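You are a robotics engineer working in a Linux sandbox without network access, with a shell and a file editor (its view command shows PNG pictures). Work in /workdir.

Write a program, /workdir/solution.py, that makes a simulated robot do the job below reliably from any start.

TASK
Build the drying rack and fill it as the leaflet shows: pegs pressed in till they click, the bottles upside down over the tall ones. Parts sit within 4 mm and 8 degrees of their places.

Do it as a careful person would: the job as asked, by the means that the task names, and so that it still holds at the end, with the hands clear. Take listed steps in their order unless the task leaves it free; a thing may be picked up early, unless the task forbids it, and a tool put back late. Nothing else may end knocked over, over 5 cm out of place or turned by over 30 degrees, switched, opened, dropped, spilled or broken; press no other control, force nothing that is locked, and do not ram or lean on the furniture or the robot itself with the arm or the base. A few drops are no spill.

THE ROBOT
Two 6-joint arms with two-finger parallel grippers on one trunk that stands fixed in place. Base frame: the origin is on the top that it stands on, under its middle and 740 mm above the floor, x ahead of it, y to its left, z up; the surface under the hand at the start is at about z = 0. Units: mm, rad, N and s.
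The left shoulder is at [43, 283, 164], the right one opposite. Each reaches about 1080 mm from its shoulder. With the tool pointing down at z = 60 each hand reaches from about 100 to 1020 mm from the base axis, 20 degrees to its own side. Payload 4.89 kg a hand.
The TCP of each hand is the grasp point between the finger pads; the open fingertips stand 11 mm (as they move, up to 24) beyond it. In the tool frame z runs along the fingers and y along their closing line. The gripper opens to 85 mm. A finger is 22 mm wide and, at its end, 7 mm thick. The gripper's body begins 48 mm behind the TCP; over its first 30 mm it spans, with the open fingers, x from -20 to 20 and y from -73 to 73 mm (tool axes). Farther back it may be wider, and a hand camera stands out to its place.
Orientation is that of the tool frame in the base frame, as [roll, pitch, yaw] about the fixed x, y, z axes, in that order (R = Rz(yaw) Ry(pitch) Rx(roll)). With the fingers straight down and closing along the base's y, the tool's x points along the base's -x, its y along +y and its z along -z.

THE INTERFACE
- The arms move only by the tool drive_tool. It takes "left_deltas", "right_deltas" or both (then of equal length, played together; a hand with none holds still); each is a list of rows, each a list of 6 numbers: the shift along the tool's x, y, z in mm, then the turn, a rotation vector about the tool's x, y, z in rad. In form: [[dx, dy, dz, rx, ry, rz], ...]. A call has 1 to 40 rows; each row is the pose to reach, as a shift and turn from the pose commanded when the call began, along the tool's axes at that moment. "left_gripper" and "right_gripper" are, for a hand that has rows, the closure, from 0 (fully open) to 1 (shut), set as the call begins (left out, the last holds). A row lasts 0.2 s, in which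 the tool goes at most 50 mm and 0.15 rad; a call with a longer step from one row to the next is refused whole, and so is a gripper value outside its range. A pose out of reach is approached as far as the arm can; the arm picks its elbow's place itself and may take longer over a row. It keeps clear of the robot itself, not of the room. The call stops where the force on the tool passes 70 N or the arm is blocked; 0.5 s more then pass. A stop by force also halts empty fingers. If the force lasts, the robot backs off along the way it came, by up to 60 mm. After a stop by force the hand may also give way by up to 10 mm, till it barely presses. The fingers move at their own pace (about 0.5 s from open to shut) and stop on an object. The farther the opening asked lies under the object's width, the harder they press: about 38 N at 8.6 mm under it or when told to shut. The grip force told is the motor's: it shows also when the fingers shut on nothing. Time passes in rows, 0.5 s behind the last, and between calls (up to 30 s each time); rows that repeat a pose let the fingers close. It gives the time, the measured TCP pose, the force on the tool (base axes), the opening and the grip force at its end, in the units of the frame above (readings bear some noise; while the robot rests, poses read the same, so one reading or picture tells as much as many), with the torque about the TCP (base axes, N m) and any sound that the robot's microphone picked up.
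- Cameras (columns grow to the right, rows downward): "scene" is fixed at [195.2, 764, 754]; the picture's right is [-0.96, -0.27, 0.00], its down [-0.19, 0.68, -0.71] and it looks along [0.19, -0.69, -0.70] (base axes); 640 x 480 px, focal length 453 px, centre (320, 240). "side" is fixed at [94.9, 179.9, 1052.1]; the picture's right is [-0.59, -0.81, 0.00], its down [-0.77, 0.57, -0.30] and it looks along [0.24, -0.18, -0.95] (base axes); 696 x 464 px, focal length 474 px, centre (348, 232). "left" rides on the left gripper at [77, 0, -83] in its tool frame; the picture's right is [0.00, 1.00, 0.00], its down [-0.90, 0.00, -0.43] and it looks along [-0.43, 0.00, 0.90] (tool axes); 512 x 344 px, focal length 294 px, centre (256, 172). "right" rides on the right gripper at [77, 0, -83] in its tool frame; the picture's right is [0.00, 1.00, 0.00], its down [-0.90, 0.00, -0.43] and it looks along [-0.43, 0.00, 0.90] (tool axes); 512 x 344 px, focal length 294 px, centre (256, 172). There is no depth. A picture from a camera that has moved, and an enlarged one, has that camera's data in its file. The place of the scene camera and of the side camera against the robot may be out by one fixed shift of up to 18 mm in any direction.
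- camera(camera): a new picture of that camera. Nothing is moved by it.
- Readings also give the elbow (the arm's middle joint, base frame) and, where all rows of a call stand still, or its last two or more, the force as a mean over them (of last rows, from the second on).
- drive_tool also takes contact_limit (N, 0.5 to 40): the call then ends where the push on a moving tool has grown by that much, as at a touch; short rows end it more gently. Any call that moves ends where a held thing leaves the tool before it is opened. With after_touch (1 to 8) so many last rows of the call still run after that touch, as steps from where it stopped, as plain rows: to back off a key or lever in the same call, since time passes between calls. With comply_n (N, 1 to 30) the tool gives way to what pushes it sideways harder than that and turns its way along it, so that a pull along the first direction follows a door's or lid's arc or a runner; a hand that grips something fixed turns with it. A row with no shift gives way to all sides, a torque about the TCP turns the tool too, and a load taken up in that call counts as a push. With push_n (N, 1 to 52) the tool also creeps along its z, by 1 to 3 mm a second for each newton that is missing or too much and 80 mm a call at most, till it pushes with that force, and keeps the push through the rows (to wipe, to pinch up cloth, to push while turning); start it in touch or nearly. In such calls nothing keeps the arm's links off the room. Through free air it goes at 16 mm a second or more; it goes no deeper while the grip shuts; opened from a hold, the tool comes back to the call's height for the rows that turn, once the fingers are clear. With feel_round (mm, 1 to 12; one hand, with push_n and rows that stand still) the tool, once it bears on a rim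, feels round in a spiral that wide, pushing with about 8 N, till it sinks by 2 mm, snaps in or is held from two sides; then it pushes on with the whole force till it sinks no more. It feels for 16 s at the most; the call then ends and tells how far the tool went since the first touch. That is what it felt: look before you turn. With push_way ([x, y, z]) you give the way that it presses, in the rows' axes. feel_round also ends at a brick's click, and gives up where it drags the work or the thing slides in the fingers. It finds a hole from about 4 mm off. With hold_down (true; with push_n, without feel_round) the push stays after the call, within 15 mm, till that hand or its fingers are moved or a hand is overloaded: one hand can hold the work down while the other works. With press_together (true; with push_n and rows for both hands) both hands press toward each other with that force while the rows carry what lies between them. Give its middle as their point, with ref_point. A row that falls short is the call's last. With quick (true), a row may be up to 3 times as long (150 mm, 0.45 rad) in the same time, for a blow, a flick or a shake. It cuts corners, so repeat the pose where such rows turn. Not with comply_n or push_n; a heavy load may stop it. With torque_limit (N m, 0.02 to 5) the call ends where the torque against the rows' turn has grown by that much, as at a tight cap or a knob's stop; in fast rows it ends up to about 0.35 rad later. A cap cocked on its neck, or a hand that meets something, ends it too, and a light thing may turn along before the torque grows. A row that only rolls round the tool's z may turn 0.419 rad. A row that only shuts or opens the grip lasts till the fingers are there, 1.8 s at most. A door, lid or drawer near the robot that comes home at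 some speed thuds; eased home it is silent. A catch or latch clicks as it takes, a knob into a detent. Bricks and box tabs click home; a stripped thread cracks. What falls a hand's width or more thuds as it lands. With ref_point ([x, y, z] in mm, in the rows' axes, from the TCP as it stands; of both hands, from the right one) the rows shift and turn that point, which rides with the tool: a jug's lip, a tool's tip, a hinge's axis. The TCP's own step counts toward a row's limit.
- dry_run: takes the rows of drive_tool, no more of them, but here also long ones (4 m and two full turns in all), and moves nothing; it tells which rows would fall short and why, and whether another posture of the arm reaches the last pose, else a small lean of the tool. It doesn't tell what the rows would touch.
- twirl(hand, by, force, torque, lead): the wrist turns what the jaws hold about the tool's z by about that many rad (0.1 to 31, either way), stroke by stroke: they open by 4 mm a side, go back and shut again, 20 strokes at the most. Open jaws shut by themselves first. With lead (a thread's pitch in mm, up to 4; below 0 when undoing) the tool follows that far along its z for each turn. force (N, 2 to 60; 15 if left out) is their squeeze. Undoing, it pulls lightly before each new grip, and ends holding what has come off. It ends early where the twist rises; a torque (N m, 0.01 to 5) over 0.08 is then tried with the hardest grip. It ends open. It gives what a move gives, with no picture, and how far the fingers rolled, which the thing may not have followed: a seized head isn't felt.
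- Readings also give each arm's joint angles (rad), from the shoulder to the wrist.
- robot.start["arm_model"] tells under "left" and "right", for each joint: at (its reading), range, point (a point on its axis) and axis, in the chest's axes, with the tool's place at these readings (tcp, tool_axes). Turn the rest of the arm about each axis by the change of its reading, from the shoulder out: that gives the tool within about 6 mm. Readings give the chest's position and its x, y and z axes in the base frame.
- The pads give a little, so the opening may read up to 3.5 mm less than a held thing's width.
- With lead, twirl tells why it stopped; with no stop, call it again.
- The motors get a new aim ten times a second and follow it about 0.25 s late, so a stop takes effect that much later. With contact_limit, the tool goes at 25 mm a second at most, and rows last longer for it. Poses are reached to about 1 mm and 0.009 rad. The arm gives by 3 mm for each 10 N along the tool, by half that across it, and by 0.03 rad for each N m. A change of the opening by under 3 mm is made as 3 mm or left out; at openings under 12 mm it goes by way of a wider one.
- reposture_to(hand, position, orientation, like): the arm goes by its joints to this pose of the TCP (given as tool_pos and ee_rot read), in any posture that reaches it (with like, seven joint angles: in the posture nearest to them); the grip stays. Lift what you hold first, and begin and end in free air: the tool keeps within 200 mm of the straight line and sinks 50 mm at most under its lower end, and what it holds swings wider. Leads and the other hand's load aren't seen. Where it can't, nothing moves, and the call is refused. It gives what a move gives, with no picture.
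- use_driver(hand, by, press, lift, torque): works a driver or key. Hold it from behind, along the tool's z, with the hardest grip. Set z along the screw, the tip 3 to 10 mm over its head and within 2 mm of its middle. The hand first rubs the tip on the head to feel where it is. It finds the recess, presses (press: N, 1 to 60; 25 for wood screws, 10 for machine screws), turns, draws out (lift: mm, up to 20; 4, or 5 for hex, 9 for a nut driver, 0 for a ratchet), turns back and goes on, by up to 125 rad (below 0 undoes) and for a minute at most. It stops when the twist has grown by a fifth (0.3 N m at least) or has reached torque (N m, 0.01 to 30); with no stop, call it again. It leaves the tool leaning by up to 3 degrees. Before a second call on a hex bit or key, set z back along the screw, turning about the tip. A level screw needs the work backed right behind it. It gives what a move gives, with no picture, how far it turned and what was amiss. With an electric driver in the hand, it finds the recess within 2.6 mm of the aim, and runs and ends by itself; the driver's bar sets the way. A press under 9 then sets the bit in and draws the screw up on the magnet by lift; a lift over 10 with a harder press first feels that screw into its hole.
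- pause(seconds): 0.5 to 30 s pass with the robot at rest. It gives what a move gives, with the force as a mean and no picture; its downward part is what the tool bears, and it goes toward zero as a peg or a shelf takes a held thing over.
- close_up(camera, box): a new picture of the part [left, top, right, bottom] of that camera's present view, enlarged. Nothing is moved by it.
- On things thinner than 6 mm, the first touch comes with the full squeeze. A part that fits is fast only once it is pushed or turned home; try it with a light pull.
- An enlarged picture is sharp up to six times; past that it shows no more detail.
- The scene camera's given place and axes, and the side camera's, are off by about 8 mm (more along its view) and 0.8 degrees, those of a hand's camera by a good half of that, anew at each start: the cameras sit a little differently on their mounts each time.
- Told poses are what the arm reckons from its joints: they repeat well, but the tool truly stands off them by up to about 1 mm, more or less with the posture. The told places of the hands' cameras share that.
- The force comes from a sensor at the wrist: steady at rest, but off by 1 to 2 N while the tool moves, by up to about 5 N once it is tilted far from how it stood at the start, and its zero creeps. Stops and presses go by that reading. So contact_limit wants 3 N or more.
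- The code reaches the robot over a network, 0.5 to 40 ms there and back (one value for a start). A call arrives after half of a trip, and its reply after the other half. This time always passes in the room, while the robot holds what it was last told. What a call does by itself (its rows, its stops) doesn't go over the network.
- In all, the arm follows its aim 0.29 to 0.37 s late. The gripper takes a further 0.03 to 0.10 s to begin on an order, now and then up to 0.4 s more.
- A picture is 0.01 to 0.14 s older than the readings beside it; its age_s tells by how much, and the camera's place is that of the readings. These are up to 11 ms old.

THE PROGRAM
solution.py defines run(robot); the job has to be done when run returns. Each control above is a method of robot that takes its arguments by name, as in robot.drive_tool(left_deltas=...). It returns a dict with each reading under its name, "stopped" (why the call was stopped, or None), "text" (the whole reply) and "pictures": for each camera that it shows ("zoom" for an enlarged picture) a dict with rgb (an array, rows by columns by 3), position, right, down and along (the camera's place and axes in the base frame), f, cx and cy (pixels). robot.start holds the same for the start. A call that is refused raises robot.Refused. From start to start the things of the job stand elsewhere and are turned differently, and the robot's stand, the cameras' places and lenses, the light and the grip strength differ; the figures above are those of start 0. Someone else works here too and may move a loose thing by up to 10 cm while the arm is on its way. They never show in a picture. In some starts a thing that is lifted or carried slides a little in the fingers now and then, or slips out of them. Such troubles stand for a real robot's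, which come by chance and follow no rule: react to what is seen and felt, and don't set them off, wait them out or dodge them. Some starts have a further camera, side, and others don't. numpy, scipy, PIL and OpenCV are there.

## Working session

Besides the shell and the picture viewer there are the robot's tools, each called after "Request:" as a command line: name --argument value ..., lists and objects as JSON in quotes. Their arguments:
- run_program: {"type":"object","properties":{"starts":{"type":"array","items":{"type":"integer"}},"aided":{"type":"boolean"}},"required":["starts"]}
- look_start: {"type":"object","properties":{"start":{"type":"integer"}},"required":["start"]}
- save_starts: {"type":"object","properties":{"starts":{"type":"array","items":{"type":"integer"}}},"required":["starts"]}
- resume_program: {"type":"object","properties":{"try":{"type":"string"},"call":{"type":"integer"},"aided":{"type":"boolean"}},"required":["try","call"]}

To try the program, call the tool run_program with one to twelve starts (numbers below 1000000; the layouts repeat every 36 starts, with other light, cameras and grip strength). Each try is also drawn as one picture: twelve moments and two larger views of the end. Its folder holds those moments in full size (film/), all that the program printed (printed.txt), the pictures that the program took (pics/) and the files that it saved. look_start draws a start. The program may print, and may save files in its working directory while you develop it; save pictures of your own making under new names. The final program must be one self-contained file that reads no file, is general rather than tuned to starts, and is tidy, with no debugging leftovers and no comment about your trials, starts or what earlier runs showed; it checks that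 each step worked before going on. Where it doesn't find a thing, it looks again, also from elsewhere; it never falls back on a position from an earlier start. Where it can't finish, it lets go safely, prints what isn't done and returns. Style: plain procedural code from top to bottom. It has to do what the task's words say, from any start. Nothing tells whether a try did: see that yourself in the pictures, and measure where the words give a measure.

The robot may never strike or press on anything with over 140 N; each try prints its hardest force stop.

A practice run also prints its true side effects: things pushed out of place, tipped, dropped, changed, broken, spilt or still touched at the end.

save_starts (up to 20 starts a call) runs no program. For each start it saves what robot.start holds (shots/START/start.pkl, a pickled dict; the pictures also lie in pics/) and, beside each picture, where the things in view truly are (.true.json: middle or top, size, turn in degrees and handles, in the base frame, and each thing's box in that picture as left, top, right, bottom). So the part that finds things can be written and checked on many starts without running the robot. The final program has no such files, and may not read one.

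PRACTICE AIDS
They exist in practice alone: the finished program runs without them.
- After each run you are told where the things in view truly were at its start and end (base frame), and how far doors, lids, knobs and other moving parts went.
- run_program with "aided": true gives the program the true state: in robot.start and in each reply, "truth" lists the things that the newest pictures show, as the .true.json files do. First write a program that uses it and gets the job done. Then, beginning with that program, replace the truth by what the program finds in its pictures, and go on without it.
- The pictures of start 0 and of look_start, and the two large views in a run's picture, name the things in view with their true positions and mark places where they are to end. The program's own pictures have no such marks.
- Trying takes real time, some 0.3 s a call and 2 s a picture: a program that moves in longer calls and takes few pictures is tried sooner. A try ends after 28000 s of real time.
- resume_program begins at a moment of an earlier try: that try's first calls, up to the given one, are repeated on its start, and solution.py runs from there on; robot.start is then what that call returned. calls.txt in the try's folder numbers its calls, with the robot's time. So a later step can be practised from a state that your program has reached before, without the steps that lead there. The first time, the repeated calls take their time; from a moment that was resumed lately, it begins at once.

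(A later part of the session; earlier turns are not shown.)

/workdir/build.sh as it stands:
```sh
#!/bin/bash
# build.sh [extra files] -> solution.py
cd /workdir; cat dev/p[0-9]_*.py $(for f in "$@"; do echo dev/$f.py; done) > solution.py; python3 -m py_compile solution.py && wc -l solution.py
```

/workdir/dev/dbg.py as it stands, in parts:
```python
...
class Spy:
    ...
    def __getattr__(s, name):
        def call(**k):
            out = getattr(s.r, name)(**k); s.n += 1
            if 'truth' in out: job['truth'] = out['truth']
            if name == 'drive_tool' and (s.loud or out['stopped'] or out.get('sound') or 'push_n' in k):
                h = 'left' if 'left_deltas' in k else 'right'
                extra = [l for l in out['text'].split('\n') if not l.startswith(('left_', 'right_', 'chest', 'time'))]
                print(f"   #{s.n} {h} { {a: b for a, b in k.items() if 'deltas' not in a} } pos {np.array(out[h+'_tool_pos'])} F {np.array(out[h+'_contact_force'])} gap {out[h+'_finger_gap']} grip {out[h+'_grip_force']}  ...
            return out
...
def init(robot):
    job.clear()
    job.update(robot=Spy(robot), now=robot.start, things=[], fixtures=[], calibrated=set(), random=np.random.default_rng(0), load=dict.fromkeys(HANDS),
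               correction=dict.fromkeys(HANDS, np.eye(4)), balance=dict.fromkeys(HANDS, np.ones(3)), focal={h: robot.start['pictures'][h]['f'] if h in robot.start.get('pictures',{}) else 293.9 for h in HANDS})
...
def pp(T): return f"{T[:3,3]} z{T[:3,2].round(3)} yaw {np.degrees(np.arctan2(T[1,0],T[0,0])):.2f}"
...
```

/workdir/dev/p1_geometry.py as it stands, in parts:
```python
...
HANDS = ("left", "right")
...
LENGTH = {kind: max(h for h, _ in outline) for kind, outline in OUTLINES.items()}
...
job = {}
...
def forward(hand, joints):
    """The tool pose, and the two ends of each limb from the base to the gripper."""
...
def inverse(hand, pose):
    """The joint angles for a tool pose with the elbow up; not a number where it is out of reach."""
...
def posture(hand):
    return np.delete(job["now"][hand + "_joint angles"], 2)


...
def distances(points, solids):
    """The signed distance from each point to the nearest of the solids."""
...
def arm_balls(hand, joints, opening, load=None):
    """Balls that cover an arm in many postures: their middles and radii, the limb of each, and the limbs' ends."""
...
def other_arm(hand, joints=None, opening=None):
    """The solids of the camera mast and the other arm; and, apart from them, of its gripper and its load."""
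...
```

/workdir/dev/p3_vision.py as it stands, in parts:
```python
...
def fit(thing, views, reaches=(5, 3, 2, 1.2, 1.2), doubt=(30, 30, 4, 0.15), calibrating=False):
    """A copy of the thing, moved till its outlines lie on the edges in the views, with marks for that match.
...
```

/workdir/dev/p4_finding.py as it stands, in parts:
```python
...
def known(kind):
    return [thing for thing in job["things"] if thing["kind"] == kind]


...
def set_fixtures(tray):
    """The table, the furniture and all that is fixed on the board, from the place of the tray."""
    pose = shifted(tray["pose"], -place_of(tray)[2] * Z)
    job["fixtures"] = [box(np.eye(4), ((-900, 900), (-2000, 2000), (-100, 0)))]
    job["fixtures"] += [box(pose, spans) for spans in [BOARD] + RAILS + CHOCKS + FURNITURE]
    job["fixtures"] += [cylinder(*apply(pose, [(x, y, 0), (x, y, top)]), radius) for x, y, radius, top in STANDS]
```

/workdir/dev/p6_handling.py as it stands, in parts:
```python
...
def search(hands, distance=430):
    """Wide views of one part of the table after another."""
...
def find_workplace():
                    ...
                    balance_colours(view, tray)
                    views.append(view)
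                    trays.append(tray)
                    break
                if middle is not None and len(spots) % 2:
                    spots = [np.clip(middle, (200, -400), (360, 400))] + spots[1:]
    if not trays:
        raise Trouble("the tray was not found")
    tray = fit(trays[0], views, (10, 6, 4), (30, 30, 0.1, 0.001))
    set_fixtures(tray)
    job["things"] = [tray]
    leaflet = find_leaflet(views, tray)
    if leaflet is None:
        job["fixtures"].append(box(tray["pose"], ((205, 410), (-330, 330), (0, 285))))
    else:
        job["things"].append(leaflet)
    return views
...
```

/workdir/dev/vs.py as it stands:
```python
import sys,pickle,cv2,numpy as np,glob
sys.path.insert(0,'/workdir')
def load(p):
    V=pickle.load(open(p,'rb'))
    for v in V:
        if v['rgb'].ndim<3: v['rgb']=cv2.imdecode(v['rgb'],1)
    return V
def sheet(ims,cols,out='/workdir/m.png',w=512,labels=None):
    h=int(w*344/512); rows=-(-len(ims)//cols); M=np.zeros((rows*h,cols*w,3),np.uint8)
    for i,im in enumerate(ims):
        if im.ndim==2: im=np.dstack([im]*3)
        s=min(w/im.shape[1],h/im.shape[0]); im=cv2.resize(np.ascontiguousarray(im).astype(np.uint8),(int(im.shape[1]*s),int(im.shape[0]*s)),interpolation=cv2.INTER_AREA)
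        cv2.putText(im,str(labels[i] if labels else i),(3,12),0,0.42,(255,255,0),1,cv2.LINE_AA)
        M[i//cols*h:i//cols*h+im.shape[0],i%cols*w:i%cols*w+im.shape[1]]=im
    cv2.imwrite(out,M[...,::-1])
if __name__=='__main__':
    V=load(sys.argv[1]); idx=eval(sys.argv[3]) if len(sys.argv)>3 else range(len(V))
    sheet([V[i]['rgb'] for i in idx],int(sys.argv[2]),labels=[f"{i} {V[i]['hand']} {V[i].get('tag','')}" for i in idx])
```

Request:
run_program --starts '[0,24]' --aided true

```text
start 0: the program crashed; ended at 28 s after 36 calls; force stops 0; side effects: none; picture: runs/010_start0/film.png
truly, at the start (base frame, mm): white peg deck middle [419.0, 346.0, 24.0], turned -104.0 degrees; small blue bottle middle [408.0, -98.0, 62.0], turned 25.0 degrees; small blue bottle middle [431.0, -179.0, 62.0], turned -141.0 degrees; small blue bottle middle [485.0, -287.0, 62.0], turned -132.0 degrees; black collar middle [267.0, 405.0, 15.0], turned 81.0 degrees; orange seal middle [315.0, -100.0, 17.0], turned -90.0 degrees; black collar middle [187.0, 74.0, 13.0], turned 50.0 degrees; orange seal middle [315.0, -175.0, 17.0], turned -90.0 degrees; teal brush holder middle [138.0, -273.0, 31.0], turned 107.0 degrees; pink neck brush middle [382.0, -255.0, 70.0], turned -90.0 degrees; tall green peg middle [230.0, -90.0, 51.0], turned -90.0 degrees; tall green peg middle [230.0, -145.0, 51.0], turned -90.0 degrees; tall green peg middle [230.0, -200.0, 51.0], turned -90.0 degrees; short yellow peg middle [140.0, 319.0, 6.0], turned -157.0 degrees; short yellow peg middle [232.0, 458.0, 12.0], turned 54.0 degrees; short yellow peg middle [177.0, 404.0, 6.0], turned 82.0 degrees
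truly, at the end (base frame, mm): white peg deck middle [419.0, 346.0, 24.0], turned -104.0 degrees; small blue bottle middle [408.0, -98.0, 62.0], turned 25.0 degrees; small blue bottle middle [431.0, -179.0, 62.0], turned -141.0 degrees; small blue bottle middle [485.0, -287.0, 62.0], turned -132.0 degrees; black collar middle [267.0, 405.0, 15.0], turned 81.0 degrees; orange seal middle [315.0, -100.0, 17.0], turned -90.0 degrees; black collar middle [187.0, 74.0, 13.0], turned 50.0 degrees; orange seal middle [315.0, -175.0, 17.0], turned -90.0 degrees; teal brush holder middle [138.0, -273.0, 31.0], turned 107.0 degrees; pink neck brush middle [382.0, -255.0, 70.0], turned -90.0 degrees; tall green peg middle [230.0, -90.0, 51.0], turned -90.0 degrees; tall green peg middle [230.0, -145.0, 51.0], turned -90.0 degrees; tall green peg middle [230.0, -200.0, 51.0], turned -90.0 degrees; short yellow peg middle [140.0, 319.0, 6.0], turned -157.0 degrees; short yellow peg middle [232.0, 458.0, 12.0], turned 54.0 degrees; short yellow peg middle [177.0, 404.0, 6.0], turned 82.0 degrees
tray [317.35  77.78  -1.46] z[ 0. -0.  1.] yaw -0.11 ['[595.84  72.01 140.23] z[-0.88 -0.01  0.47] yaw -1.49']
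deck [417.6  343.22  11.27] z[ 0. -0.  1.] yaw -14.36
deck [418.86 345.77  10.35] z[-0.  0.  1.] yaw -14.35 0.860089025025629 [ 4.6  -0.44 -0.92 -0.28 -0.38 -0.05]
tray [319.74  79.94  -1.35] z[ 0. -0.  1.] yaw -0.10 0.952995749857793
[('tray', array([319.74,  79.94,  -1.35])), ('leaflet', array([595.84,  72.01, 140.23])), ('deck', array([418.86, 345.77,  10.35])), ('yellow peg', array([152.08, 264.78,   5.16])), ('seal', array([ 314.14, -174.08,   17.01])), ('seal', array([314.46, -99.31,  16.86])), ('collar', array([191.13,  74.66,  19.49]))]
Traceback (most recent call last):
  File "solution.py", line 1346, in run
    way = plan(deck, target); print(way['hand'], way['use'], pp(way['pose']))
  File "solution.py", line 1160, in plan
    for way in ways_to_take(thing, play_room):
               ~~~~~~~~~~~~^^^^^^^^^^^^^^^^^^
  File "solution.py", line 1089, in ways_to_take
    wanted_top = min(0.4 * LENGTH[kind], 40)
                           ~~~~~~^^^^^^
KeyError: 'deck'

start 24: the program crashed; ended at 28 s after 36 calls; force stops 0; side effects: none; picture: runs/010_start24/film.png
truly, at the start (base frame, mm): white peg deck middle [410.0, 250.0, 24.0], turned -90.0 degrees; small blue bottle middle [451.0, -223.0, 62.0], turned -92.0 degrees; small blue bottle middle [483.0, -496.0, 21.0], turned 174.0 degrees; small blue bottle middle [473.0, -353.0, 62.0], turned 160.0 degrees; black collar middle [270.0, 292.0, 15.0], turned -74.0 degrees; orange seal middle [315.0, -200.0, 17.0], turned -90.0 degrees; black collar middle [188.0, 190.0, 14.0], turned 88.0 degrees; orange seal middle [315.0, -275.0, 17.0], turned -90.0 degrees; teal brush holder middle [144.0, -278.0, 16.0], turned 86.0 degrees; pink neck brush middle [382.0, -355.0, 70.0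], turned -90.0 degrees; tall green peg middle [230.0, -190.0, 51.0], turned -90.0 degrees; tall green peg middle [230.0, -245.0, 51.0], turned -90.0 degrees; tall green peg middle [230.0, -300.0, 51.0], turned -90.0 degrees; short yellow peg middle [177.0, 295.0, 8.0], turned -43.0 degrees; short yellow peg middle [246.0, 235.0, 12.0], turned -142.0 degrees; short yellow peg middle [277.0, 356.0, 12.0], turned -56.0 degrees
truly, at the end (base frame, mm): white peg deck middle [410.0, 250.0, 24.0], turned -90.0 degrees; small blue bottle middle [451.0, -223.0, 62.0], turned -92.0 degrees; small blue bottle middle [483.0, -496.0, 21.0], turned 174.0 degrees; small blue bottle middle [473.0, -353.0, 62.0], turned 160.0 degrees; black collar middle [270.0, 292.0, 15.0], turned -74.0 degrees; orange seal middle [315.0, -200.0, 17.0], turned -90.0 degrees; black collar middle [188.0, 190.0, 14.0], turned 88.0 degrees; orange seal middle [315.0, -275.0, 17.0], turned -90.0 degrees; teal brush holder middle [144.0, -278.0, 16.0], turned 86.0 degrees; pink neck brush middle [382.0, -355.0, 70.0], turned -90.0 degrees; tall green peg middle [230.0, -190.0, 51.0], turned -90.0 degrees; tall green peg middle [230.0, -245.0, 51.0], turned -90.0 degrees; tall green peg middle [230.0, -300.0, 51.0], turned -90.0 degrees; short yellow peg middle [177.0, 295.0, 8.0], turned -43.0 degrees; short yellow peg middle [246.0, 235.0, 12.0], turned -142.0 degrees; short yellow peg middle [277.0, 356.0, 12.0], turned -56.0 degrees
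tray [323.48 -23.76  -8.77] z[ 0. -0.  1.] yaw -0.22 ['[607.37  -4.31 134.25] z[-0.88 -0.01  0.48] yaw -1.92']
deck [413.95 246.34   4.08] z[-0.    0.01  1.  ] yaw -0.21
deck [410.3  250.31  11.7 ] z[-0.  0.  1.] yaw 0.16 0.8812287699320838 [ 0.96 -0.65 -9.08  0.19  0.34 -0.34]
tray [320.54 -19.19  -8.72] z[ 0. -0.  1.] yaw -1.71 0.36579878041960956
[('tray', array([320.54, -19.19,  -8.72])), ('leaflet', array([607.37,  -4.31, 134.25])), ('deck', array([410.3 , 250.31,  11.7 ])), ('yellow peg', array([239.09, 134.57,  12.09])), ('seal', array([ 316.  , -199.61,   17.06]))]
Traceback (most recent call last):
  File "solution.py", line 1346, in run
    way = plan(deck, target); print(way['hand'], way['use'], pp(way['pose']))
  File "solution.py", line 1160, in plan
    for way in ways_to_take(thing, play_room):
               ~~~~~~~~~~~~^^^^^^^^^^^^^^^^^^
  File "solution.py", line 1089, in ways_to_take
    wanted_top = min(0.4 * LENGTH[kind], 40)
                           ~~~~~~^^^^^^
KeyError: 'deck'
```

```bash
cd /workdir; python3 - <<'E'
p='dev/p5_planning.py'; s=open(p).read()
s=s.replace("wanted_top = min(0.4 * LENGTH[kind], 40)","wanted_top = min(0.4 * LENGTH.get(kind, np.inf), 40)")
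open(p,'w').write(s)
p='dev/p6_handling.py'; s=open(p).read()
s=s.replace("tray = fit(trays[0], views, (10, 6, 4), (30, 30, 0.1, 0.001))","tray = fit(trays[0], views, (10, 6, 4), (30, 30, 4, 0.001))\n    tray[\"pose\"][2, 3] = 0")
open(p,'w').write(s)
E
./build.sh dbg e6
```

```text
1378 solution.py
```

Request:
run_program --starts '[0,24]' --aided true

```text
start 0: the program crashed; ended at 107 s after 119 calls; force stops 0; side effects: none; picture: runs/011_start0/film.png
truly, at the start (base frame, mm): white peg deck middle [419.0, 346.0, 24.0], turned -104.0 degrees; small blue bottle middle [408.0, -98.0, 62.0], turned 25.0 degrees; small blue bottle middle [431.0, -179.0, 62.0], turned -141.0 degrees; small blue bottle middle [485.0, -287.0, 62.0], turned -132.0 degrees; black collar middle [267.0, 405.0, 15.0], turned 81.0 degrees; orange seal middle [315.0, -100.0, 17.0], turned -90.0 degrees; black collar middle [187.0, 74.0, 13.0], turned 50.0 degrees; orange seal middle [315.0, -175.0, 17.0], turned -90.0 degrees; teal brush holder middle [138.0, -273.0, 31.0], turned 107.0 degrees; pink neck brush middle [382.0, -255.0, 70.0], turned -90.0 degrees; tall green peg middle [230.0, -90.0, 51.0], turned -90.0 degrees; tall green peg middle [230.0, -145.0, 51.0], turned -90.0 degrees; tall green peg middle [230.0, -200.0, 51.0], turned -90.0 degrees; short yellow peg middle [140.0, 319.0, 6.0], turned -157.0 degrees; short yellow peg middle [232.0, 458.0, 12.0], turned 54.0 degrees; short yellow peg middle [177.0, 404.0, 6.0], turned 82.0 degrees
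truly, at the end (base frame, mm): white peg deck middle [320.0, 81.0, 36.0], turned -90.0 degrees; small blue bottle middle [408.0, -98.0, 62.0], turned 25.0 degrees; small blue bottle middle [431.0, -179.0, 62.0], turned -141.0 degrees; small blue bottle middle [485.0, -287.0, 62.0], turned -132.0 degrees; black collar middle [267.0, 405.0, 15.0], turned 81.0 degrees; orange seal middle [315.0, -100.0, 17.0], turned -90.0 degrees; black collar middle [187.0, 74.0, 13.0], turned 50.0 degrees; orange seal middle [315.0, -175.0, 17.0], turned -90.0 degrees; teal brush holder middle [138.0, -273.0, 31.0], turned 107.0 degrees; pink neck brush middle [382.0, -255.0, 70.0], turned -90.0 degrees; tall green peg middle [230.0, -90.0, 51.0], turned -90.0 degrees; tall green peg middle [230.0, -145.0, 51.0], turned -90.0 degrees; tall green peg middle [230.0, -200.0, 51.0], turned -90.0 degrees; short yellow peg middle [140.0, 319.0, 6.0], turned -157.0 degrees; short yellow peg middle [232.0, 458.0, 12.0], turned 54.0 degrees; short yellow peg middle [177.0, 404.0, 6.0], turned 82.0 degrees
l's z of: [2.094, -4.014]
   #58 left {} pos [318.   79.5  72.1] F [ 0.4 -0.1 -1.3] gap 8.0 grip 38.1 | left joints allow a turn about the tool's z of: [2.094, -4.014]
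checkpoint over call 62 time 46.2
   #63 left {'contact_limit': 6.0} pos [317.8  79.9  56.3] F [ 0.6 -0.4  0.5] gap 8.0 grip 37.7 | left joints allow a turn about the tool's z of: [2.094, -4.014] / stopped in row 7 (left hand): the force on the tool changed by as much as was asked; the commanded pose now lies on the row's line, as far along as the tool got
10.524620173068282 [319.52  79.56  22.36] z[-0. -0.  1.] yaw 0.03
   #68 left {'left_gripper': 0.7647058823529411} pos [317.8  79.9  56.3] F [ 0.3  0.  -0.1] gap 20.4 grip 0.1 | left joints allow a turn about the tool's z of: [2.094, -4.014]
   #69 left {} pos [317.6  79.8 171.1] F [ 0.4  0.4 -0.4] gap 20.4 grip 0.0 | left joints allow a turn about the tool's z of: [2.094, -4.014]
deck [319.75  80.23  23.29] z[ 0. -0.  1.] yaw 0.01 0.8570680413015483
left deck [319.91  80.66  23.75] z[-0. -0.  1.] yaw -0.04 0.8668654651932178 [ 5.17 -0.88 -1.8  -0.37 -0.43 -0.35]
right deck [320.22  80.28  23.71] z[0. 0. 1.] yaw -0.27 0.8305127813686397 [ 6.87  4.55 -3.56  0.06  0.02  0.08]
Traceback (most recent call last):
  File "solution.py", line 1373, in run
    for v, _ in zip(search(HANDS), range(8)):
                ~~~^^^^^^^^^^^^^^^^^^^^^^^^^
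  File "solution.py", line 1204, in search
    if look_from(hand, (x, y, 0), distance, tilt):
       ~~~~~~~~~^^^^^^^^^^^^^^^^^^^^^^^^^^^^^^^^^
  File "solution.py", line 998, in look_from
    go(hand, found[0], FULL_GAP, found[1])
    ~~^^^^^^^^^^^^^^^^^^^^^^^^^^^^^^^^^^^^
  File "solution.py", line 521, in go
    travel(hand, goal, opening)
    ~~~~~~^^^^^^^^^^^^^^^^^^^^^
  File "solution.py", line 503, in travel
    follow(hand, way, opening)
    ~~~~~~^^^^^^^^^^^^^^^^^^^^
  File "solution.py", line 483, in follow
    play(hand, forward(hand, np.column_stack([np.interp(marks, rows, column) for column in fine.T]))[0], opening)
    ~~~~^^^^^^^^^^^^^^^^^^^^^^^^^^^^^^^^^^^^^^^^^^^^^^^^^^^^^^^^^^^^^^^^^^^^^^^^^^^^^^^^^^^^^^^^^^^^^^^^^^^^^^^^^
  File "solution.py", line 467, in play
    raise Trouble(f"the {hand} arm fell short of its goal")
<run_path>.Trouble: the left arm fell short of its goal

start 24: the program ran to its end; ended at 120 s after 158 calls; force stops 0; side effects: none; picture: runs/011_start24/film.png
truly, at the start (base frame, mm): white peg deck middle [410.0, 250.0, 24.0], turned -90.0 degrees; small blue bottle middle [451.0, -223.0, 62.0], turned -92.0 degrees; small blue bottle middle [483.0, -496.0, 21.0], turned 174.0 degrees; small blue bottle middle [473.0, -353.0, 62.0], turned 160.0 degrees; black collar middle [270.0, 292.0, 15.0], turned -74.0 degrees; orange seal middle [315.0, -200.0, 17.0], turned -90.0 degrees; black collar middle [188.0, 190.0, 14.0], turned 88.0 degrees; orange seal middle [315.0, -275.0, 17.0], turned -90.0 degrees; teal brush holder middle [144.0, -278.0, 16.0], turned 86.0 degrees; pink neck brush middle [382.0, -355.0, 70.0], turned -90.0 degrees; tall green peg middle [230.0, -190.0, 51.0], turned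 -90.0 degrees; tall green peg middle [230.0, -245.0, 51.0], turned -90.0 degrees; tall green peg middle [230.0, -300.0, 51.0], turned -90.0 degrees; short yellow peg middle [177.0, 295.0, 8.0], turned -43.0 degrees; short yellow peg middle [246.0, 235.0, 12.0], turned -142.0 degrees; short yellow peg middle [277.0, 356.0, 12.0], turned -56.0 degrees
truly, at the end (base frame, mm): white peg deck middle [320.0, -20.0, 36.0], turned -90.0 degrees; small blue bottle middle [451.0, -223.0, 62.0], turned -92.0 degrees; small blue bottle middle [483.0, -496.0, 21.0], turned 174.0 degrees; small blue bottle middle [473.0, -353.0, 62.0], turned 160.0 degrees; black collar middle [270.0, 292.0, 15.0], turned -74.0 degrees; orange seal middle [315.0, -200.0, 17.0], turned -90.0 degrees; black collar middle [188.0, 190.0, 13.0], turned 88.0 degrees; orange seal middle [315.0, -275.0, 17.0], turned -90.0 degrees; teal brush holder middle [144.0, -278.0, 16.0], turned 86.0 degrees; pink neck brush middle [382.0, -355.0, 70.0], turned -90.0 degrees; tall green peg middle [230.0, -190.0, 51.0], turned -90.0 degrees; tall green peg middle [230.0, -245.0, 51.0], turned -90.0 degrees; tall green peg middle [230.0, -300.0, 51.0], turned -90.0 degrees; short yellow peg middle [177.0, 295.0, 8.0], turned -50.0 degrees; short yellow peg middle [246.0, 235.0, 12.0], turned -142.0 degrees; short yellow peg middle [277.0, 356.0, 12.0], turned -56.0 degrees
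tact_limit': 6.0} pos [318.4 -19.8  55.4] F [-0.4  0.2  0.5] gap 8.0 grip 33.0 | left joints allow a turn about the tool's z of: [2.269, -3.84] / stopped in row 7 (left hand): the force on the tool changed by as much as was asked; the commanded pose now lies on the row's line, as far along as the tool got
10.702163329774525 [320.44 -19.49  22.66] z[-0. -0.  1.] yaw 0.04
   #67 left {'left_gripper': 0.7647058823529411} pos [318.4 -19.8  55.3] F [-0.2  0.2  0.9] gap 20.3 grip 0.0 | left joints allow a turn about the tool's z of: [2.269, -3.84]
   #68 left {} pos [318.7 -18.9 170.7] F [-0.5  0.   0.2] gap 20.3 grip 0.0 | left joints allow a turn about the tool's z of: [2.269, -3.84]
deck [320.68 -19.56  23.17] z[-0. -0.  1.] yaw -0.01 0.8739124528064655
left deck [320.89 -19.48  23.84] z[-0.  0.  1.] yaw -0.18 0.8960770073297118 [ 1.59 -0.74 -9.    0.18  0.16  0.01]
right deck [320.73 -20.08  23.73] z[-0.  0.  1.] yaw -0.29 0.8589002110863343 [ -6.57   1.24 -11.86   0.26  -0.17  -0.01]
scan 21 left 10 0.7
scan 22 left 10 0.3
scan 23 left 10 0.5
scan 24 right 17 0.8
scan 25 right 18 0.8
scan 26 right 18 0.6
scan 27 right 19 0.5
scan 28 left 19 0.3
tray [320.51 -19.48  -0.05] z[ 0. -0.  1.] yaw -0.08 0.96 0
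leaflet [606.18  -4.67 137.23] z[-0.88 -0.01  0.48] yaw -2.19 0.63 0
yellow peg [239.28 134.33  13.86] z[0.95 0.32 0.01] yaw -71.14 0.79 2
seal [ 315.8  -200.67   18.04] z[-0.    0.02  1.  ] yaw 0.25 0.78 2
deck [320.73 -20.08  23.73] z[-0.  0.  1.] yaw -0.29 0.86 0
yellow peg [246.22 234.64  11.68] z[ 0.55 -0.83  0.1 ] yaw 33.87 0.73 2
yellow peg [278.15 355.14  12.68] z[ 0.86  0.5  -0.07] yaw -59.77 0.82 2
yellow peg [177.75 294.86   8.  ] z[-0.84  0.52 -0.14] yaw 58.33 0.72 2
collar [187.43 191.05   8.33] z[-0.19 -0.01  0.98] yaw -0.06 0.83 1
collar [271.25 291.95  14.94] z[ 0.01 -0.04  1.  ] yaw -0.51 0.73 2
bottle [ 452.34 -223.87   62.5 ] z[ 0.01 -0.01 -1.  ] yaw 0.24 0.56 2
brush [ 383.01 -354.72   69.34] z[-0.01  0.    1.  ] yaw -0.03 0.69 2
green peg [ 232.04 -300.9    51.09] z[0.01 0.   1.  ] yaw -0.52 0.75 2
green peg [ 232.1  -245.23   50.07] z[0. 0. 1.] yaw 0.06 0.87 2
green peg [ 232.18 -189.77   49.29] z[-0.  0.  1.] yaw 0.11 0.86 2
holder [ 144.05 -278.63   14.09] z[-1.    0.09  0.01] yaw 84.74 0.73 2
seal [ 316.52 -275.87   16.78] z[0.   0.01 1.  ] yaw -1.70 0.74 2
bottle [ 482.9  -496.78   22.3 ] z[0.1  0.99 0.05] yaw -6.01 0.79 2
bottle [ 471.24 -352.54   61.  ] z[-0.06  0.01 -1.  ] yaw -0.23 0.73 1
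checkpoint surveyed call 158 time 120.4
```

```bash
cd /workdir; cut -c1-230 runs/011_start0/printed.txt | head -24; tail -5 runs/011_start0/calls.txt; python3 - <<'E'
exec(open('/workdir/dev/off.py').read())
V=load('runs/011_start0/views.pkl')
for v in V[-3:]:
    print(v['call'],v['hand'],v['now']['left_joint angles'],v['now']['right_joint angles'],v['now']['left_tool_pos'],v['now']['right_tool_pos'])
E
```

```text
tray [317.14  76.94   0.  ] z[0. 0. 1.] yaw -0.06 ['[595.22  72.13 141.48] z[-0.88 -0.01  0.47] yaw -1.30']
deck [417.55 343.23  11.36] z[ 0. -0.  1.] yaw -14.37
deck [418.82 345.78  10.46] z[-0.  0.  1.] yaw -14.02 0.8547519403956558 [ 4.44  0.18 -0.96 -0.14 -0.3  -0.35]
tray [319.59  79.78  -0.16] z[0. 0. 1.] yaw 0.18 0.9296919484650628
[('tray', array([319.59,  79.78,  -0.16])), ('leaflet', array([595.22,  72.13, 141.48])), ('deck', array([418.82, 345.78,  10.46])), ('yellow peg', array([151.25, 263.53,   5.17])), ('seal', array([ 315.3 , -174.28,   17.01])), ('
left put [416.97 346.24  43.63] z[ 0. -0. -1.] yaw 75.98
deck [418.7  345.56  10.61] z[-0. -0.  1.] yaw -14.01 0.8260304877682345
   #42 left {} pos [416.8 346.   68.7] F [ 0.3 -0.2  0. ] gap 16.0 grip 0.0 | left joints allow a turn about the tool's z of: [1.047, -4.887]
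   #43 left {} pos [416.8 346.   68.7] F [ 0.3  0.1 -0.2] gap 16.0 grip 0.0 | left joints allow a turn about the tool's z of: [1.047, -5.061]
(array([-0.02,  0.08, -0.09]), array([-0.,  0., -0.]))
   #44 left {'contact_limit': 6.0} pos [417.2 345.9  44.3] F [0.6 0.1 0.1] gap 16.0 grip 0.0 | left joints allow a turn about the tool's z of: [1.047, -4.887]
0.6115342698292144
   #45 left {'left_gripper': 1.0} pos [417.2 345.9  44.3] F [0.3 0.3 0.2] gap 8.0 grip 37.8 | left joints allow a turn about the tool's z of: [1.047, -4.887]
   #46 left {} pos [417.  345.9 159.2] F [ 0.4  0.3 -1.8] gap 8.0 grip 37.8 | left joints allow a turn about the tool's z of: [1.047, -4.887]
in hand [ 0.17 -0.08 -0.01  0.27  0.12 -0.03] 0.7146431548260621
   #51 left {} pos [318.6  79.1 172.2] F [ 0.6  0.3 -1.2] gap 8.0 grip 37.7 | left joints allow a turn about the tool's z of: [2.094, -4.014]
in hand [ 0.12 -0.37 -0.25  0.1   0.1   0.06] 0.7603388235709434
   #56 left {} pos [317.2  81.   71.3] F [ 0.4  0.3 -1.3] gap 8.0 grip 37.9 | left joints allow a turn about the tool's z of: [2.094, -4.014]
   #57 left {} pos [318.6  80.5  71.9] F [ 0.4  0.  -1.2] gap 8.0 grip 38.0 | left joints allow a turn about the tool's z of: [2.094, -4.014]
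   #58 left {} pos [318.   79.5  72.1] F [ 0.4 -0.1 -1.3] gap 8.0 grip 38.1 | left joints allow a turn about the tool's z of: [2.094, -4.014]
checkpoint over call 62 time 46.2
   #63 left {'contact_limit': 6.0} pos [317.8  79.9  56.3] F [ 0.6 -0.4  0.5] gap 8.0 grip 37.7 | left joints allow a turn about the tool's z of: [2.094, -4.014] / stopped in row 7 (left hand): the force on the tool changed by as 
10.524620173068282 [319.52  79.56  22.36] z[-0. -0.  1.] yaw 0.03
   #68 left {'left_gripper': 0.7647058823529411} pos [317.8  79.9  56.3] F [ 0.3  0.  -0.1] gap 20.4 grip 0.1 | left joints allow a turn about the tool's z of: [2.094, -4.014]
115 102.2 s close_up
116 102.2 s close_up
117 102.2 s close_up
118 102.2 s close_up
119 106.9 s drive_tool
104 right [0.881, -0.028, 0.0, 1.752, 1.698, 1.874, -2.313] [0.466, 0.309, 0.0, 1.768, 1.759, 1.03, 2.046] [311.5, 18.7, 295.8] [392.5, 36.5, 150.5]
113 right [-2.498, -0.346, 0.0, 1.845, 1.494, 1.571, -0.003] [1.318, 0.604, 0.0, 1.438, 1.573, 2.304, -0.613] [-136.2, 734.8, 349.3] [237.0, 152.1, 129.7]
118 right [-2.498, -0.346, 0.0, 1.845, 1.494, 1.571, -0.003] [1.051, 0.325, 0.0, 1.292, 1.393, 1.778, 0.08] [-136.1, 734.8, 349.3] [271.3, 118.5, 296.1]
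```

View /workdir/runs/011_start0/film.png

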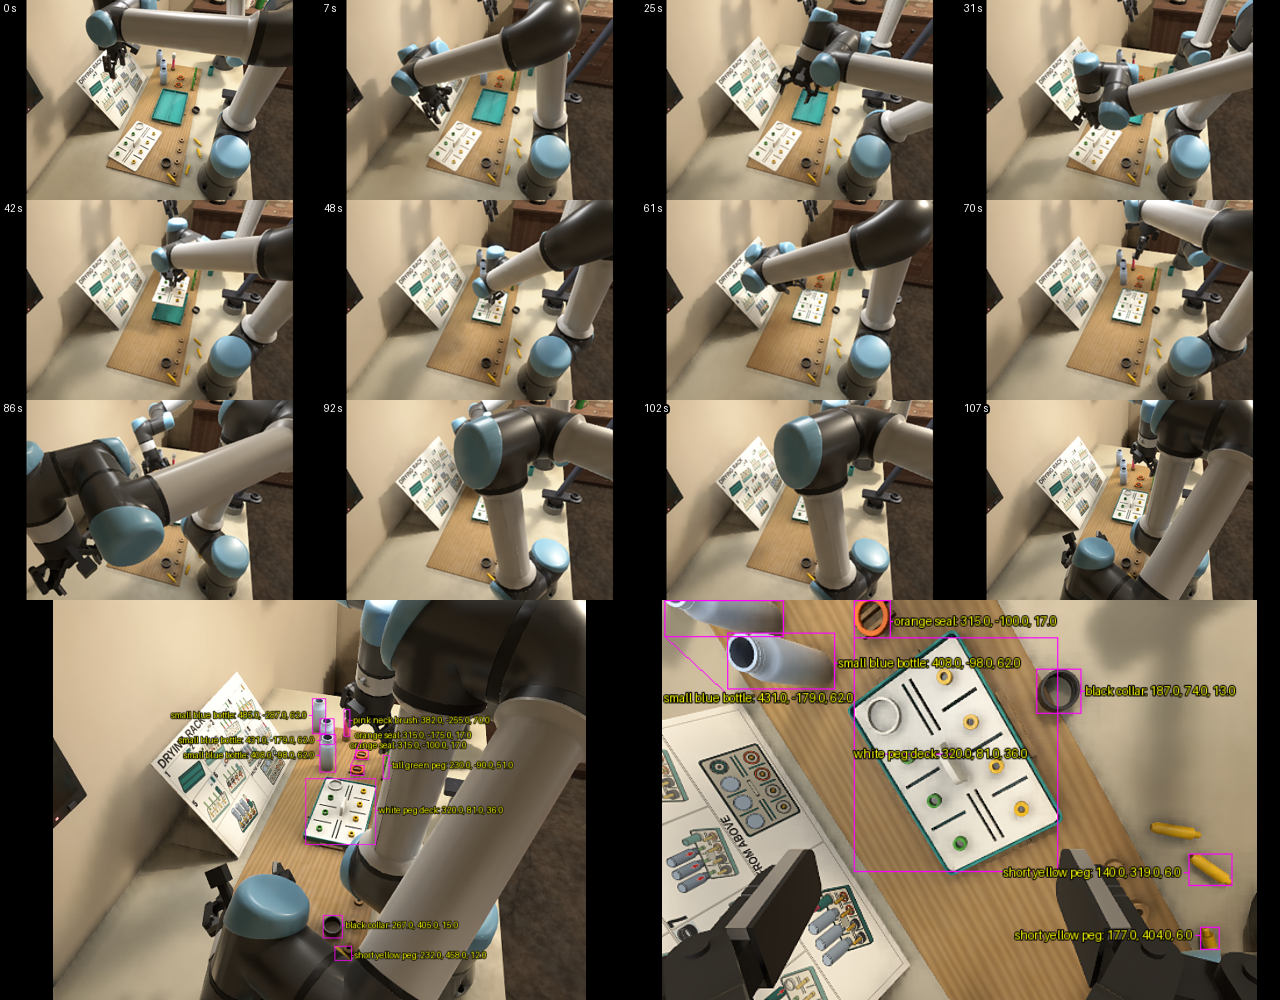

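```bash
cd /workdir; python3 - <<'E'
p='dev/dbg.py'; s=open(p).read()
s=s.replace("if not l.startswith(('left_', 'right_', 'chest', 'time'))]","if not l.startswith(('left_', 'right_', 'chest', 'time', 'left joints allow', 'right joints allow'))]")
s=s.replace("if name == 'drive_tool' and (s.loud or out['stopped'] or out.get('sound') or 'push_n' in k):","if name == 'drive_tool' and (s.loud or out['stopped'] or 'push_n' in k or len([l for l in out['text'].split('\\n') if not l.startswith(('left_', 'right_', 'chest', 'time', 'left joints allow', 'right joints allow'))])):")
s+='''def restore_view(robot, path, i):
    v = pickle.load(open(path, 'rb'))[i]; init(robot); job['robot'].n = v['call']
    job.update(correction=v['correction'], balance=v['balance'], load=v['load'], things=v['things'], calibrated=set(HANDS)); set_fixtures(known('tray')[0])
'''
open(p,'w').write(s)
E
cat > dev/e7.py <<'E'
def run(robot):
    restore_view(robot, '/workdir/runs/011_start0/views.pkl', -1)
    _play = play
    def spy(hand, poses, *a, **k):
        print(inverse(hand, np.array(poses))); 
        try: _play(hand, poses, *a, **k)
        finally: print(job['now']['text'], pp(poses[-1]))
    globals()['play'] = spy
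    next(search(HANDS))
E
./build.sh dbg e7
```

```text
1347 solution.py
```

Request:
resume_program --try "011_start0" --call 118

```text
start 0: the program crashed; ended at 105 s after 1 calls; force stops 0; side effects: none; picture: runs/012_start0/film.png
truly, at the start (base frame, mm): white peg deck middle [419.0, 346.0, 24.0], turned -104.0 degrees; small blue bottle middle [408.0, -98.0, 62.0], turned 25.0 degrees; small blue bottle middle [431.0, -179.0, 62.0], turned -141.0 degrees; small blue bottle middle [485.0, -287.0, 62.0], turned -132.0 degrees; black collar middle [267.0, 405.0, 15.0], turned 81.0 degrees; orange seal middle [315.0, -100.0, 17.0], turned -90.0 degrees; black collar middle [187.0, 74.0, 13.0], turned 50.0 degrees; orange seal middle [315.0, -175.0, 17.0], turned -90.0 degrees; teal brush holder middle [138.0, -273.0, 31.0], turned 107.0 degrees; pink neck brush middle [382.0, -255.0, 70.0], turned -90.0 degrees; tall green peg middle [230.0, -90.0, 51.0], turned -90.0 degrees; tall green peg middle [230.0, -145.0, 51.0], turned -90.0 degrees; tall green peg middle [230.0, -200.0, 51.0], turned -90.0 degrees; short yellow peg middle [140.0, 319.0, 6.0], turned -157.0 degrees; short yellow peg middle [232.0, 458.0, 12.0], turned 54.0 degrees; short yellow peg middle [177.0, 404.0, 6.0], turned 82.0 degrees
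truly, at the end (base frame, mm): white peg deck middle [320.0, 81.0, 36.0], turned -90.0 degrees; small blue bottle middle [408.0, -98.0, 62.0], turned 25.0 degrees; small blue bottle middle [431.0, -179.0, 62.0], turned -141.0 degrees; small blue bottle middle [485.0, -287.0, 62.0], turned -132.0 degrees; black collar middle [267.0, 405.0, 15.0], turned 81.0 degrees; orange seal middle [315.0, -100.0, 17.0], turned -90.0 degrees; black collar middle [187.0, 74.0, 13.0], turned 50.0 degrees; orange seal middle [315.0, -175.0, 17.0], turned -90.0 degrees; teal brush holder middle [138.0, -273.0, 31.0], turned 107.0 degrees; pink neck brush middle [382.0, -255.0, 70.0], turned -90.0 degrees; tall green peg middle [230.0, -90.0, 51.0], turned -90.0 degrees; tall green peg middle [230.0, -145.0, 51.0], turned -90.0 degrees; tall green peg middle [230.0, -200.0, 51.0], turned -90.0 degrees; short yellow peg middle [140.0, 319.0, 6.0], turned -157.0 degrees; short yellow peg middle [232.0, 458.0, 12.0], turned 54.0 degrees; short yellow peg middle [177.0, 404.0, 6.0], turned 82.0 degrees
 2.  -0.9 -0.9] gap 85.2 grip 0.0 | left hand out of reach, approached as far as the arm can: row 12 (row 12: the arm would meet the other arm; short by 20.0 mm and 0.035 rad)
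time: 105.5
left_tool_pos: [362.4, 755.7, 351.1]
left_ee_rot: [-2.619, -0.307, -1.417]
left_contact_force: [2.0, -0.9, -0.9]
left_moment: [0.08, 0.16, 0.01]
left_finger_gap: 85.2
left_grip_force: 0.0
left_joint angles: [-1.47, -0.225, 0.0, 1.827, 1.447, 0.99, 0.291]
left_elbow: [57.1, 324.9, 578.0]
left hand out of reach, approached as far as the arm can: row 12 (row 12: the arm would meet the other arm; short by 20.0 mm and 0.035 rad)
right_tool_pos: [271.4, 118.4, 296.1]
right_ee_rot: [-2.917, -0.206, -2.171]
right_contact_force: [0.4, 0.8, -0.6]
right_moment: [-0.16, 0.03, -0.04]
right_finger_gap: 85.2
right_grip_force: 0.2
right_joint angles: [1.051, 0.325, 0.0, 1.292, 1.393, 1.778, 0.08]
right_elbow: [121.0, -298.9, 567.1]
left joints allow a turn about the tool's z of: [3.316, -2.618]
chest position: [-0.0, 0.1, 164.0]
chest axes: [[1.0, -0.0001, 0.0], [0.0001, 1.0, 0.0], [0.0, 0.0, 1.0]] [330.   257.25 303.26] z[ 0.   -0.57 -0.82] yaw -90.00
Traceback (most recent call last):
  File "solution.py", line 1347, in run
    next(search(HANDS))
    ~~~~^^^^^^^^^^^^^^^
  File "solution.py", line 1204, in search
    if look_from(hand, (x, y, 0), distance, tilt):
       ~~~~~~~~~^^^^^^^^^^^^^^^^^^^^^^^^^^^^^^^^^
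  File "solution.py", line 998, in look_from
    go(hand, found[0], FULL_GAP, found[1])
    ~~^^^^^^^^^^^^^^^^^^^^^^^^^^^^^^^^^^^^
  File "solution.py", line 521, in go
    travel(hand, goal, opening)
    ~~~~~~^^^^^^^^^^^^^^^^^^^^^
  File "solution.py", line 503, in travel
    follow(hand, way, opening)
    ~~~~~~^^^^^^^^^^^^^^^^^^^^
  File "solution.py", line 483, in follow
    play(hand, forward(hand, np.column_stack([np.interp(marks, rows, column) for column in fine.T]))[0], opening)
    ~~~~^^^^^^^^^^^^^^^^^^^^^^^^^^^^^^^^^^^^^^^^^^^^^^^^^^^^^^^^^^^^^^^^^^^^^^^^^^^^^^^^^^^^^^^^^^^^^^^^^^^^^^^^^
  File "solution.py", line 1344, in spy
    try: _play(hand, poses, *a, **k)
         ~~~~~^^^^^^^^^^^^^^^^^^^^^^
  File "solution.py", line 467, in play
    raise Trouble(f"the {hand} arm fell short of its goal")
<run_path>.Trouble: the left arm fell short of its goal
```

```bash
cd /workdir; head -30 runs/012_start0/printed.txt | cut -c1-200; python3 - <<'E'
exec(open('/workdir/dev/off.py').read())
V=load('runs/011_start0/views.pkl'); job['now']=V[-1]['now']
for q in ([-1.47, -0.225, 1.827, 1.447, 0.99, 0.291],[-1.40, -0.22, 1.827, 1.447, 0.97, 0.3]):
    q=np.array(q)
    P,R,L,limbs=arm_balls('left',q,85.)
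    o=other_arm('left')
    for i,s in enumerate(o[0]):
        d=distances(P,[s])[0]-R
        if d.min()<70: print('solid',i-4,'limb',L[d.argmin()],d.min(),P[0,d.argmin()])
    d=distances(P,o[1])[0]-R; print('gripper',L[d.argmin()],d.min(),P[0,d.argmin()])
print(forward('right',posture('right'))[1]); print(limbs)
E
cat dev/e4.py | tail -40
```

```text
[[-2.41 -0.34  1.84  1.49  1.52  0.02]
 [-2.32 -0.32  1.84  1.48  1.47  0.05]
 [-2.22 -0.31  1.84  1.48  1.41  0.07]
 [-2.13 -0.3   1.84  1.47  1.36  0.1 ]
 [-2.05 -0.29  1.84  1.47  1.31  0.12]
 [-1.96 -0.28  1.84  1.47  1.26  0.15]
 [-1.87 -0.27  1.83  1.46  1.21  0.17]
 [-1.78 -0.26  1.83  1.46  1.16  0.2 ]
 [-1.69 -0.25  1.83  1.45  1.11  0.22]
 [-1.61 -0.24  1.83  1.45  1.06  0.24]
 [-1.52 -0.23  1.83  1.44  1.01  0.27]
 [-1.43 -0.22  1.82  1.44  0.96  0.29]
 [-1.35 -0.21  1.82  1.43  0.91  0.31]
 [-1.26 -0.2   1.82  1.43  0.86  0.34]
 [-1.18 -0.19  1.82  1.42  0.81  0.36]
 [-1.09 -0.18  1.82  1.42  0.77  0.39]
 [-1.01 -0.17  1.82  1.41  0.72  0.41]
 [-0.93 -0.16  1.82  1.41  0.67  0.43]
 [-0.87 -0.22  1.85  1.39  0.71  0.51]
 [-0.81 -0.27  1.89  1.37  0.75  0.58]
 [-0.75 -0.33  1.93  1.35  0.79  0.66]
 [-0.69 -0.39  1.97  1.33  0.84  0.73]
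 [-0.62 -0.45  2.01  1.3   0.88  0.81]
 [-0.56 -0.51  2.06  1.28  0.93  0.9 ]
 [-0.49 -0.57  2.1   1.26  0.98  0.98]
 [-0.43 -0.63  2.15  1.23  1.02  1.07]]
   #119 left {'left_gripper': 0.0} pos [362.4 755.7 351.1] F [ 2.  -0.9 -0.9] gap 85.2 grip 0.0 | left hand out of reach, approached as far as the arm can: row 12 (row 12: the arm would meet the other
time: 105.5
left_tool_pos: [362.4, 755.7, 351.1]
left_ee_rot: [-2.619, -0.307, -1.417]
solid -4 limb 1 39.0 [ 60. 420. 164.]
solid -3 limb 1 39.0 [ 60. 420. 164.]
solid -2 limb 1 39.0 [ 60. 420. 164.]
solid -1 limb 1 39.0 [ 60. 420. 164.]
solid 0 limb 1 39.0 [ 60. 420. 164.]
solid 1 limb 1 39.0 [ 60. 420. 164.]
solid 2 limb 1 39.0 [ 60. 420. 164.]
solid 3 limb 1 39.0 [ 60. 420. 164.]
solid 4 limb 1 39.0 [ 60. 420. 164.]
solid 5 limb 1 39.0 [ 60. 420. 164.]
solid 6 limb 3 42.046478271484375 [199.7  310.57 578.29]
solid 7 limb 3 32.63609313964844 [199.7  310.57 578.29]
gripper 1 39.0 [ 60. 420. 164.]
solid -4 limb 1 39.0 [ 60. 420. 164.]
solid -3 limb 1 39.0 [ 60. 420. 164.]
solid -2 limb 1 39.0 [ 60. 420. 164.]
solid -1 limb 1 39.0 [ 60. 420. 164.]
solid 0 limb 1 39.0 [ 60. 420. 164.]
solid 1 limb 1 39.0 [ 60. 420. 164.]
solid 2 limb 1 39.0 [ 60. 420. 164.]
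solid 3 limb 1 39.0 [ 60. 420. 164.]
solid 4 limb 1 39.0 [ 60. 420. 164.]
solid 5 limb 1 39.0 [ 60. 420. 164.]
solid 6 limb 3 39.14079284667969 [192.05 303.11 578.76]
solid 7 limb 3 29.661361694335938 [192.05 303.11 578.76]
gripper 2 116.25999450683594 [186.14 339.42 423.22]
[[[  60.   -420.      4.  ]
  [  60.   -420.    172.  ]]

 [[  60.   -420.    164.  ]
  [ -70.19 -345.49  164.  ]]

 [[ -59.77 -351.45  164.  ]
  [   7.63 -233.67  566.75]]

 [[  -2.78 -227.71  566.75]
  [ 110.05 -292.28  566.75]]

 [[ 121.33 -298.74  566.75]
  [ 315.83   41.12  548.65]]

 [[ 332.32   31.68  548.65]
  [ 205.6   104.2   548.65]]

 [[ 196.89   88.97  552.64]
  [ 254.03  188.83  526.43]]

 [[ 252.76  194.06  543.61]
  [ 261.8   156.83  421.48]]]
[[[[ 60.   420.     4.  ]
   [ 60.   420.   172.  ]]

  [[ 60.   420.   164.  ]
   [207.82 394.5  164.  ]]

  [[195.99 396.54 164.  ]
   [180.23 305.15 578.76]]

  [[192.05 303.11 578.76]
   [ 63.94 325.2  578.76]]

  [[ 51.13 327.41 578.76]
   [117.72 713.46 564.57]]

  [[ 98.99 716.68 564.57]
   [242.87 691.87 564.57]]

  [[239.85 674.36 567.44]
   [259.65 789.16 548.64]]

  [[250.02 793.22 563.29]
   [318.47 764.34 459.06]]]]
import pickle,time
def run(robot):
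    job.update(robot=robot, now=robot.start, things=[], fixtures=[], load={h:None for h in HANDS}, random=np.random.default_rng(0))
    travel('left',inverse('left',frame([400,420,330],-Z,-X)))
    travel('right',inverse('right',frame([400,-420,330],-Z,-X)))
    rng=np.random.default_rng(1); out=[]
    def probe(hand,gen,n,tag):
        k=0
        while k<n:
            T0,u=gen()
            P=np.array([shifted(T0,u*d) for d in np.arange(0,156,4.)]); Q=inverse(hand,P)
            Q0=inverse(hand,tool(hand))
            if not in_range(Q[:1]).all(): continue
            ok=in_range(Q); 
            Q=np.nan_to_num(Q)
            L=leeway(hand,Q,gap(hand),[],other_arm(hand))
            if L[0]<10 or not ((L<-25)&ok).any(): continue
            if not way_is_free(Q0,Q[0],lambda q:leeway(hand,q,gap(hand),[],other_arm(hand))>10): continue
            pre=forward(hand,np.linspace(Q0,Q[0],9))[0][1:-1]
            rows=np.hstack(steps(tool(hand),np.concatenate([pre,P[:33]]))).tolist()
            try: r=robot.dry_run(**{hand+'_deltas':rows})
            except robot.Refused as e: print(e); k+=1; continue
            out.append((tag,hand,Q,L,r['text'],posture(OTHER[hand]),gap(hand))); k+=1
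    def near(c,dist,zr):
        def gen():
            az=rng.uniform(-np.pi,np.pi); u=np.array([np.cos(az),np.sin(az),0])
            p=np.array(c)-u*dist+Z*rng.uniform(*zr)
            if p[0]<30: return gen()
            return turn(np.r_[rng.normal(size=2)*0.3,0],p)@frame([0,0,0],-Z,[np.cos(a:=rng.uniform(0,6.28)),np.sin(a),0]),u
        return gen
    set_gap('right',25)
    probe('right',near([60,-420,0],330,(30,150)),25,'own')
    probe('right',near([0,0,0],230,(30,200)),12,'pole')
    travel('left',np.array([-2.4,-0.3,1.87,1.57,1.57,0]))
    travel('right',inverse('right',frame([350,50,300],-Z,-X)))
    probe('right',near([60,420,0],210,(30,100)),35,'base')
    pickle.dump(out,open('probe.pkl','wb'))
```

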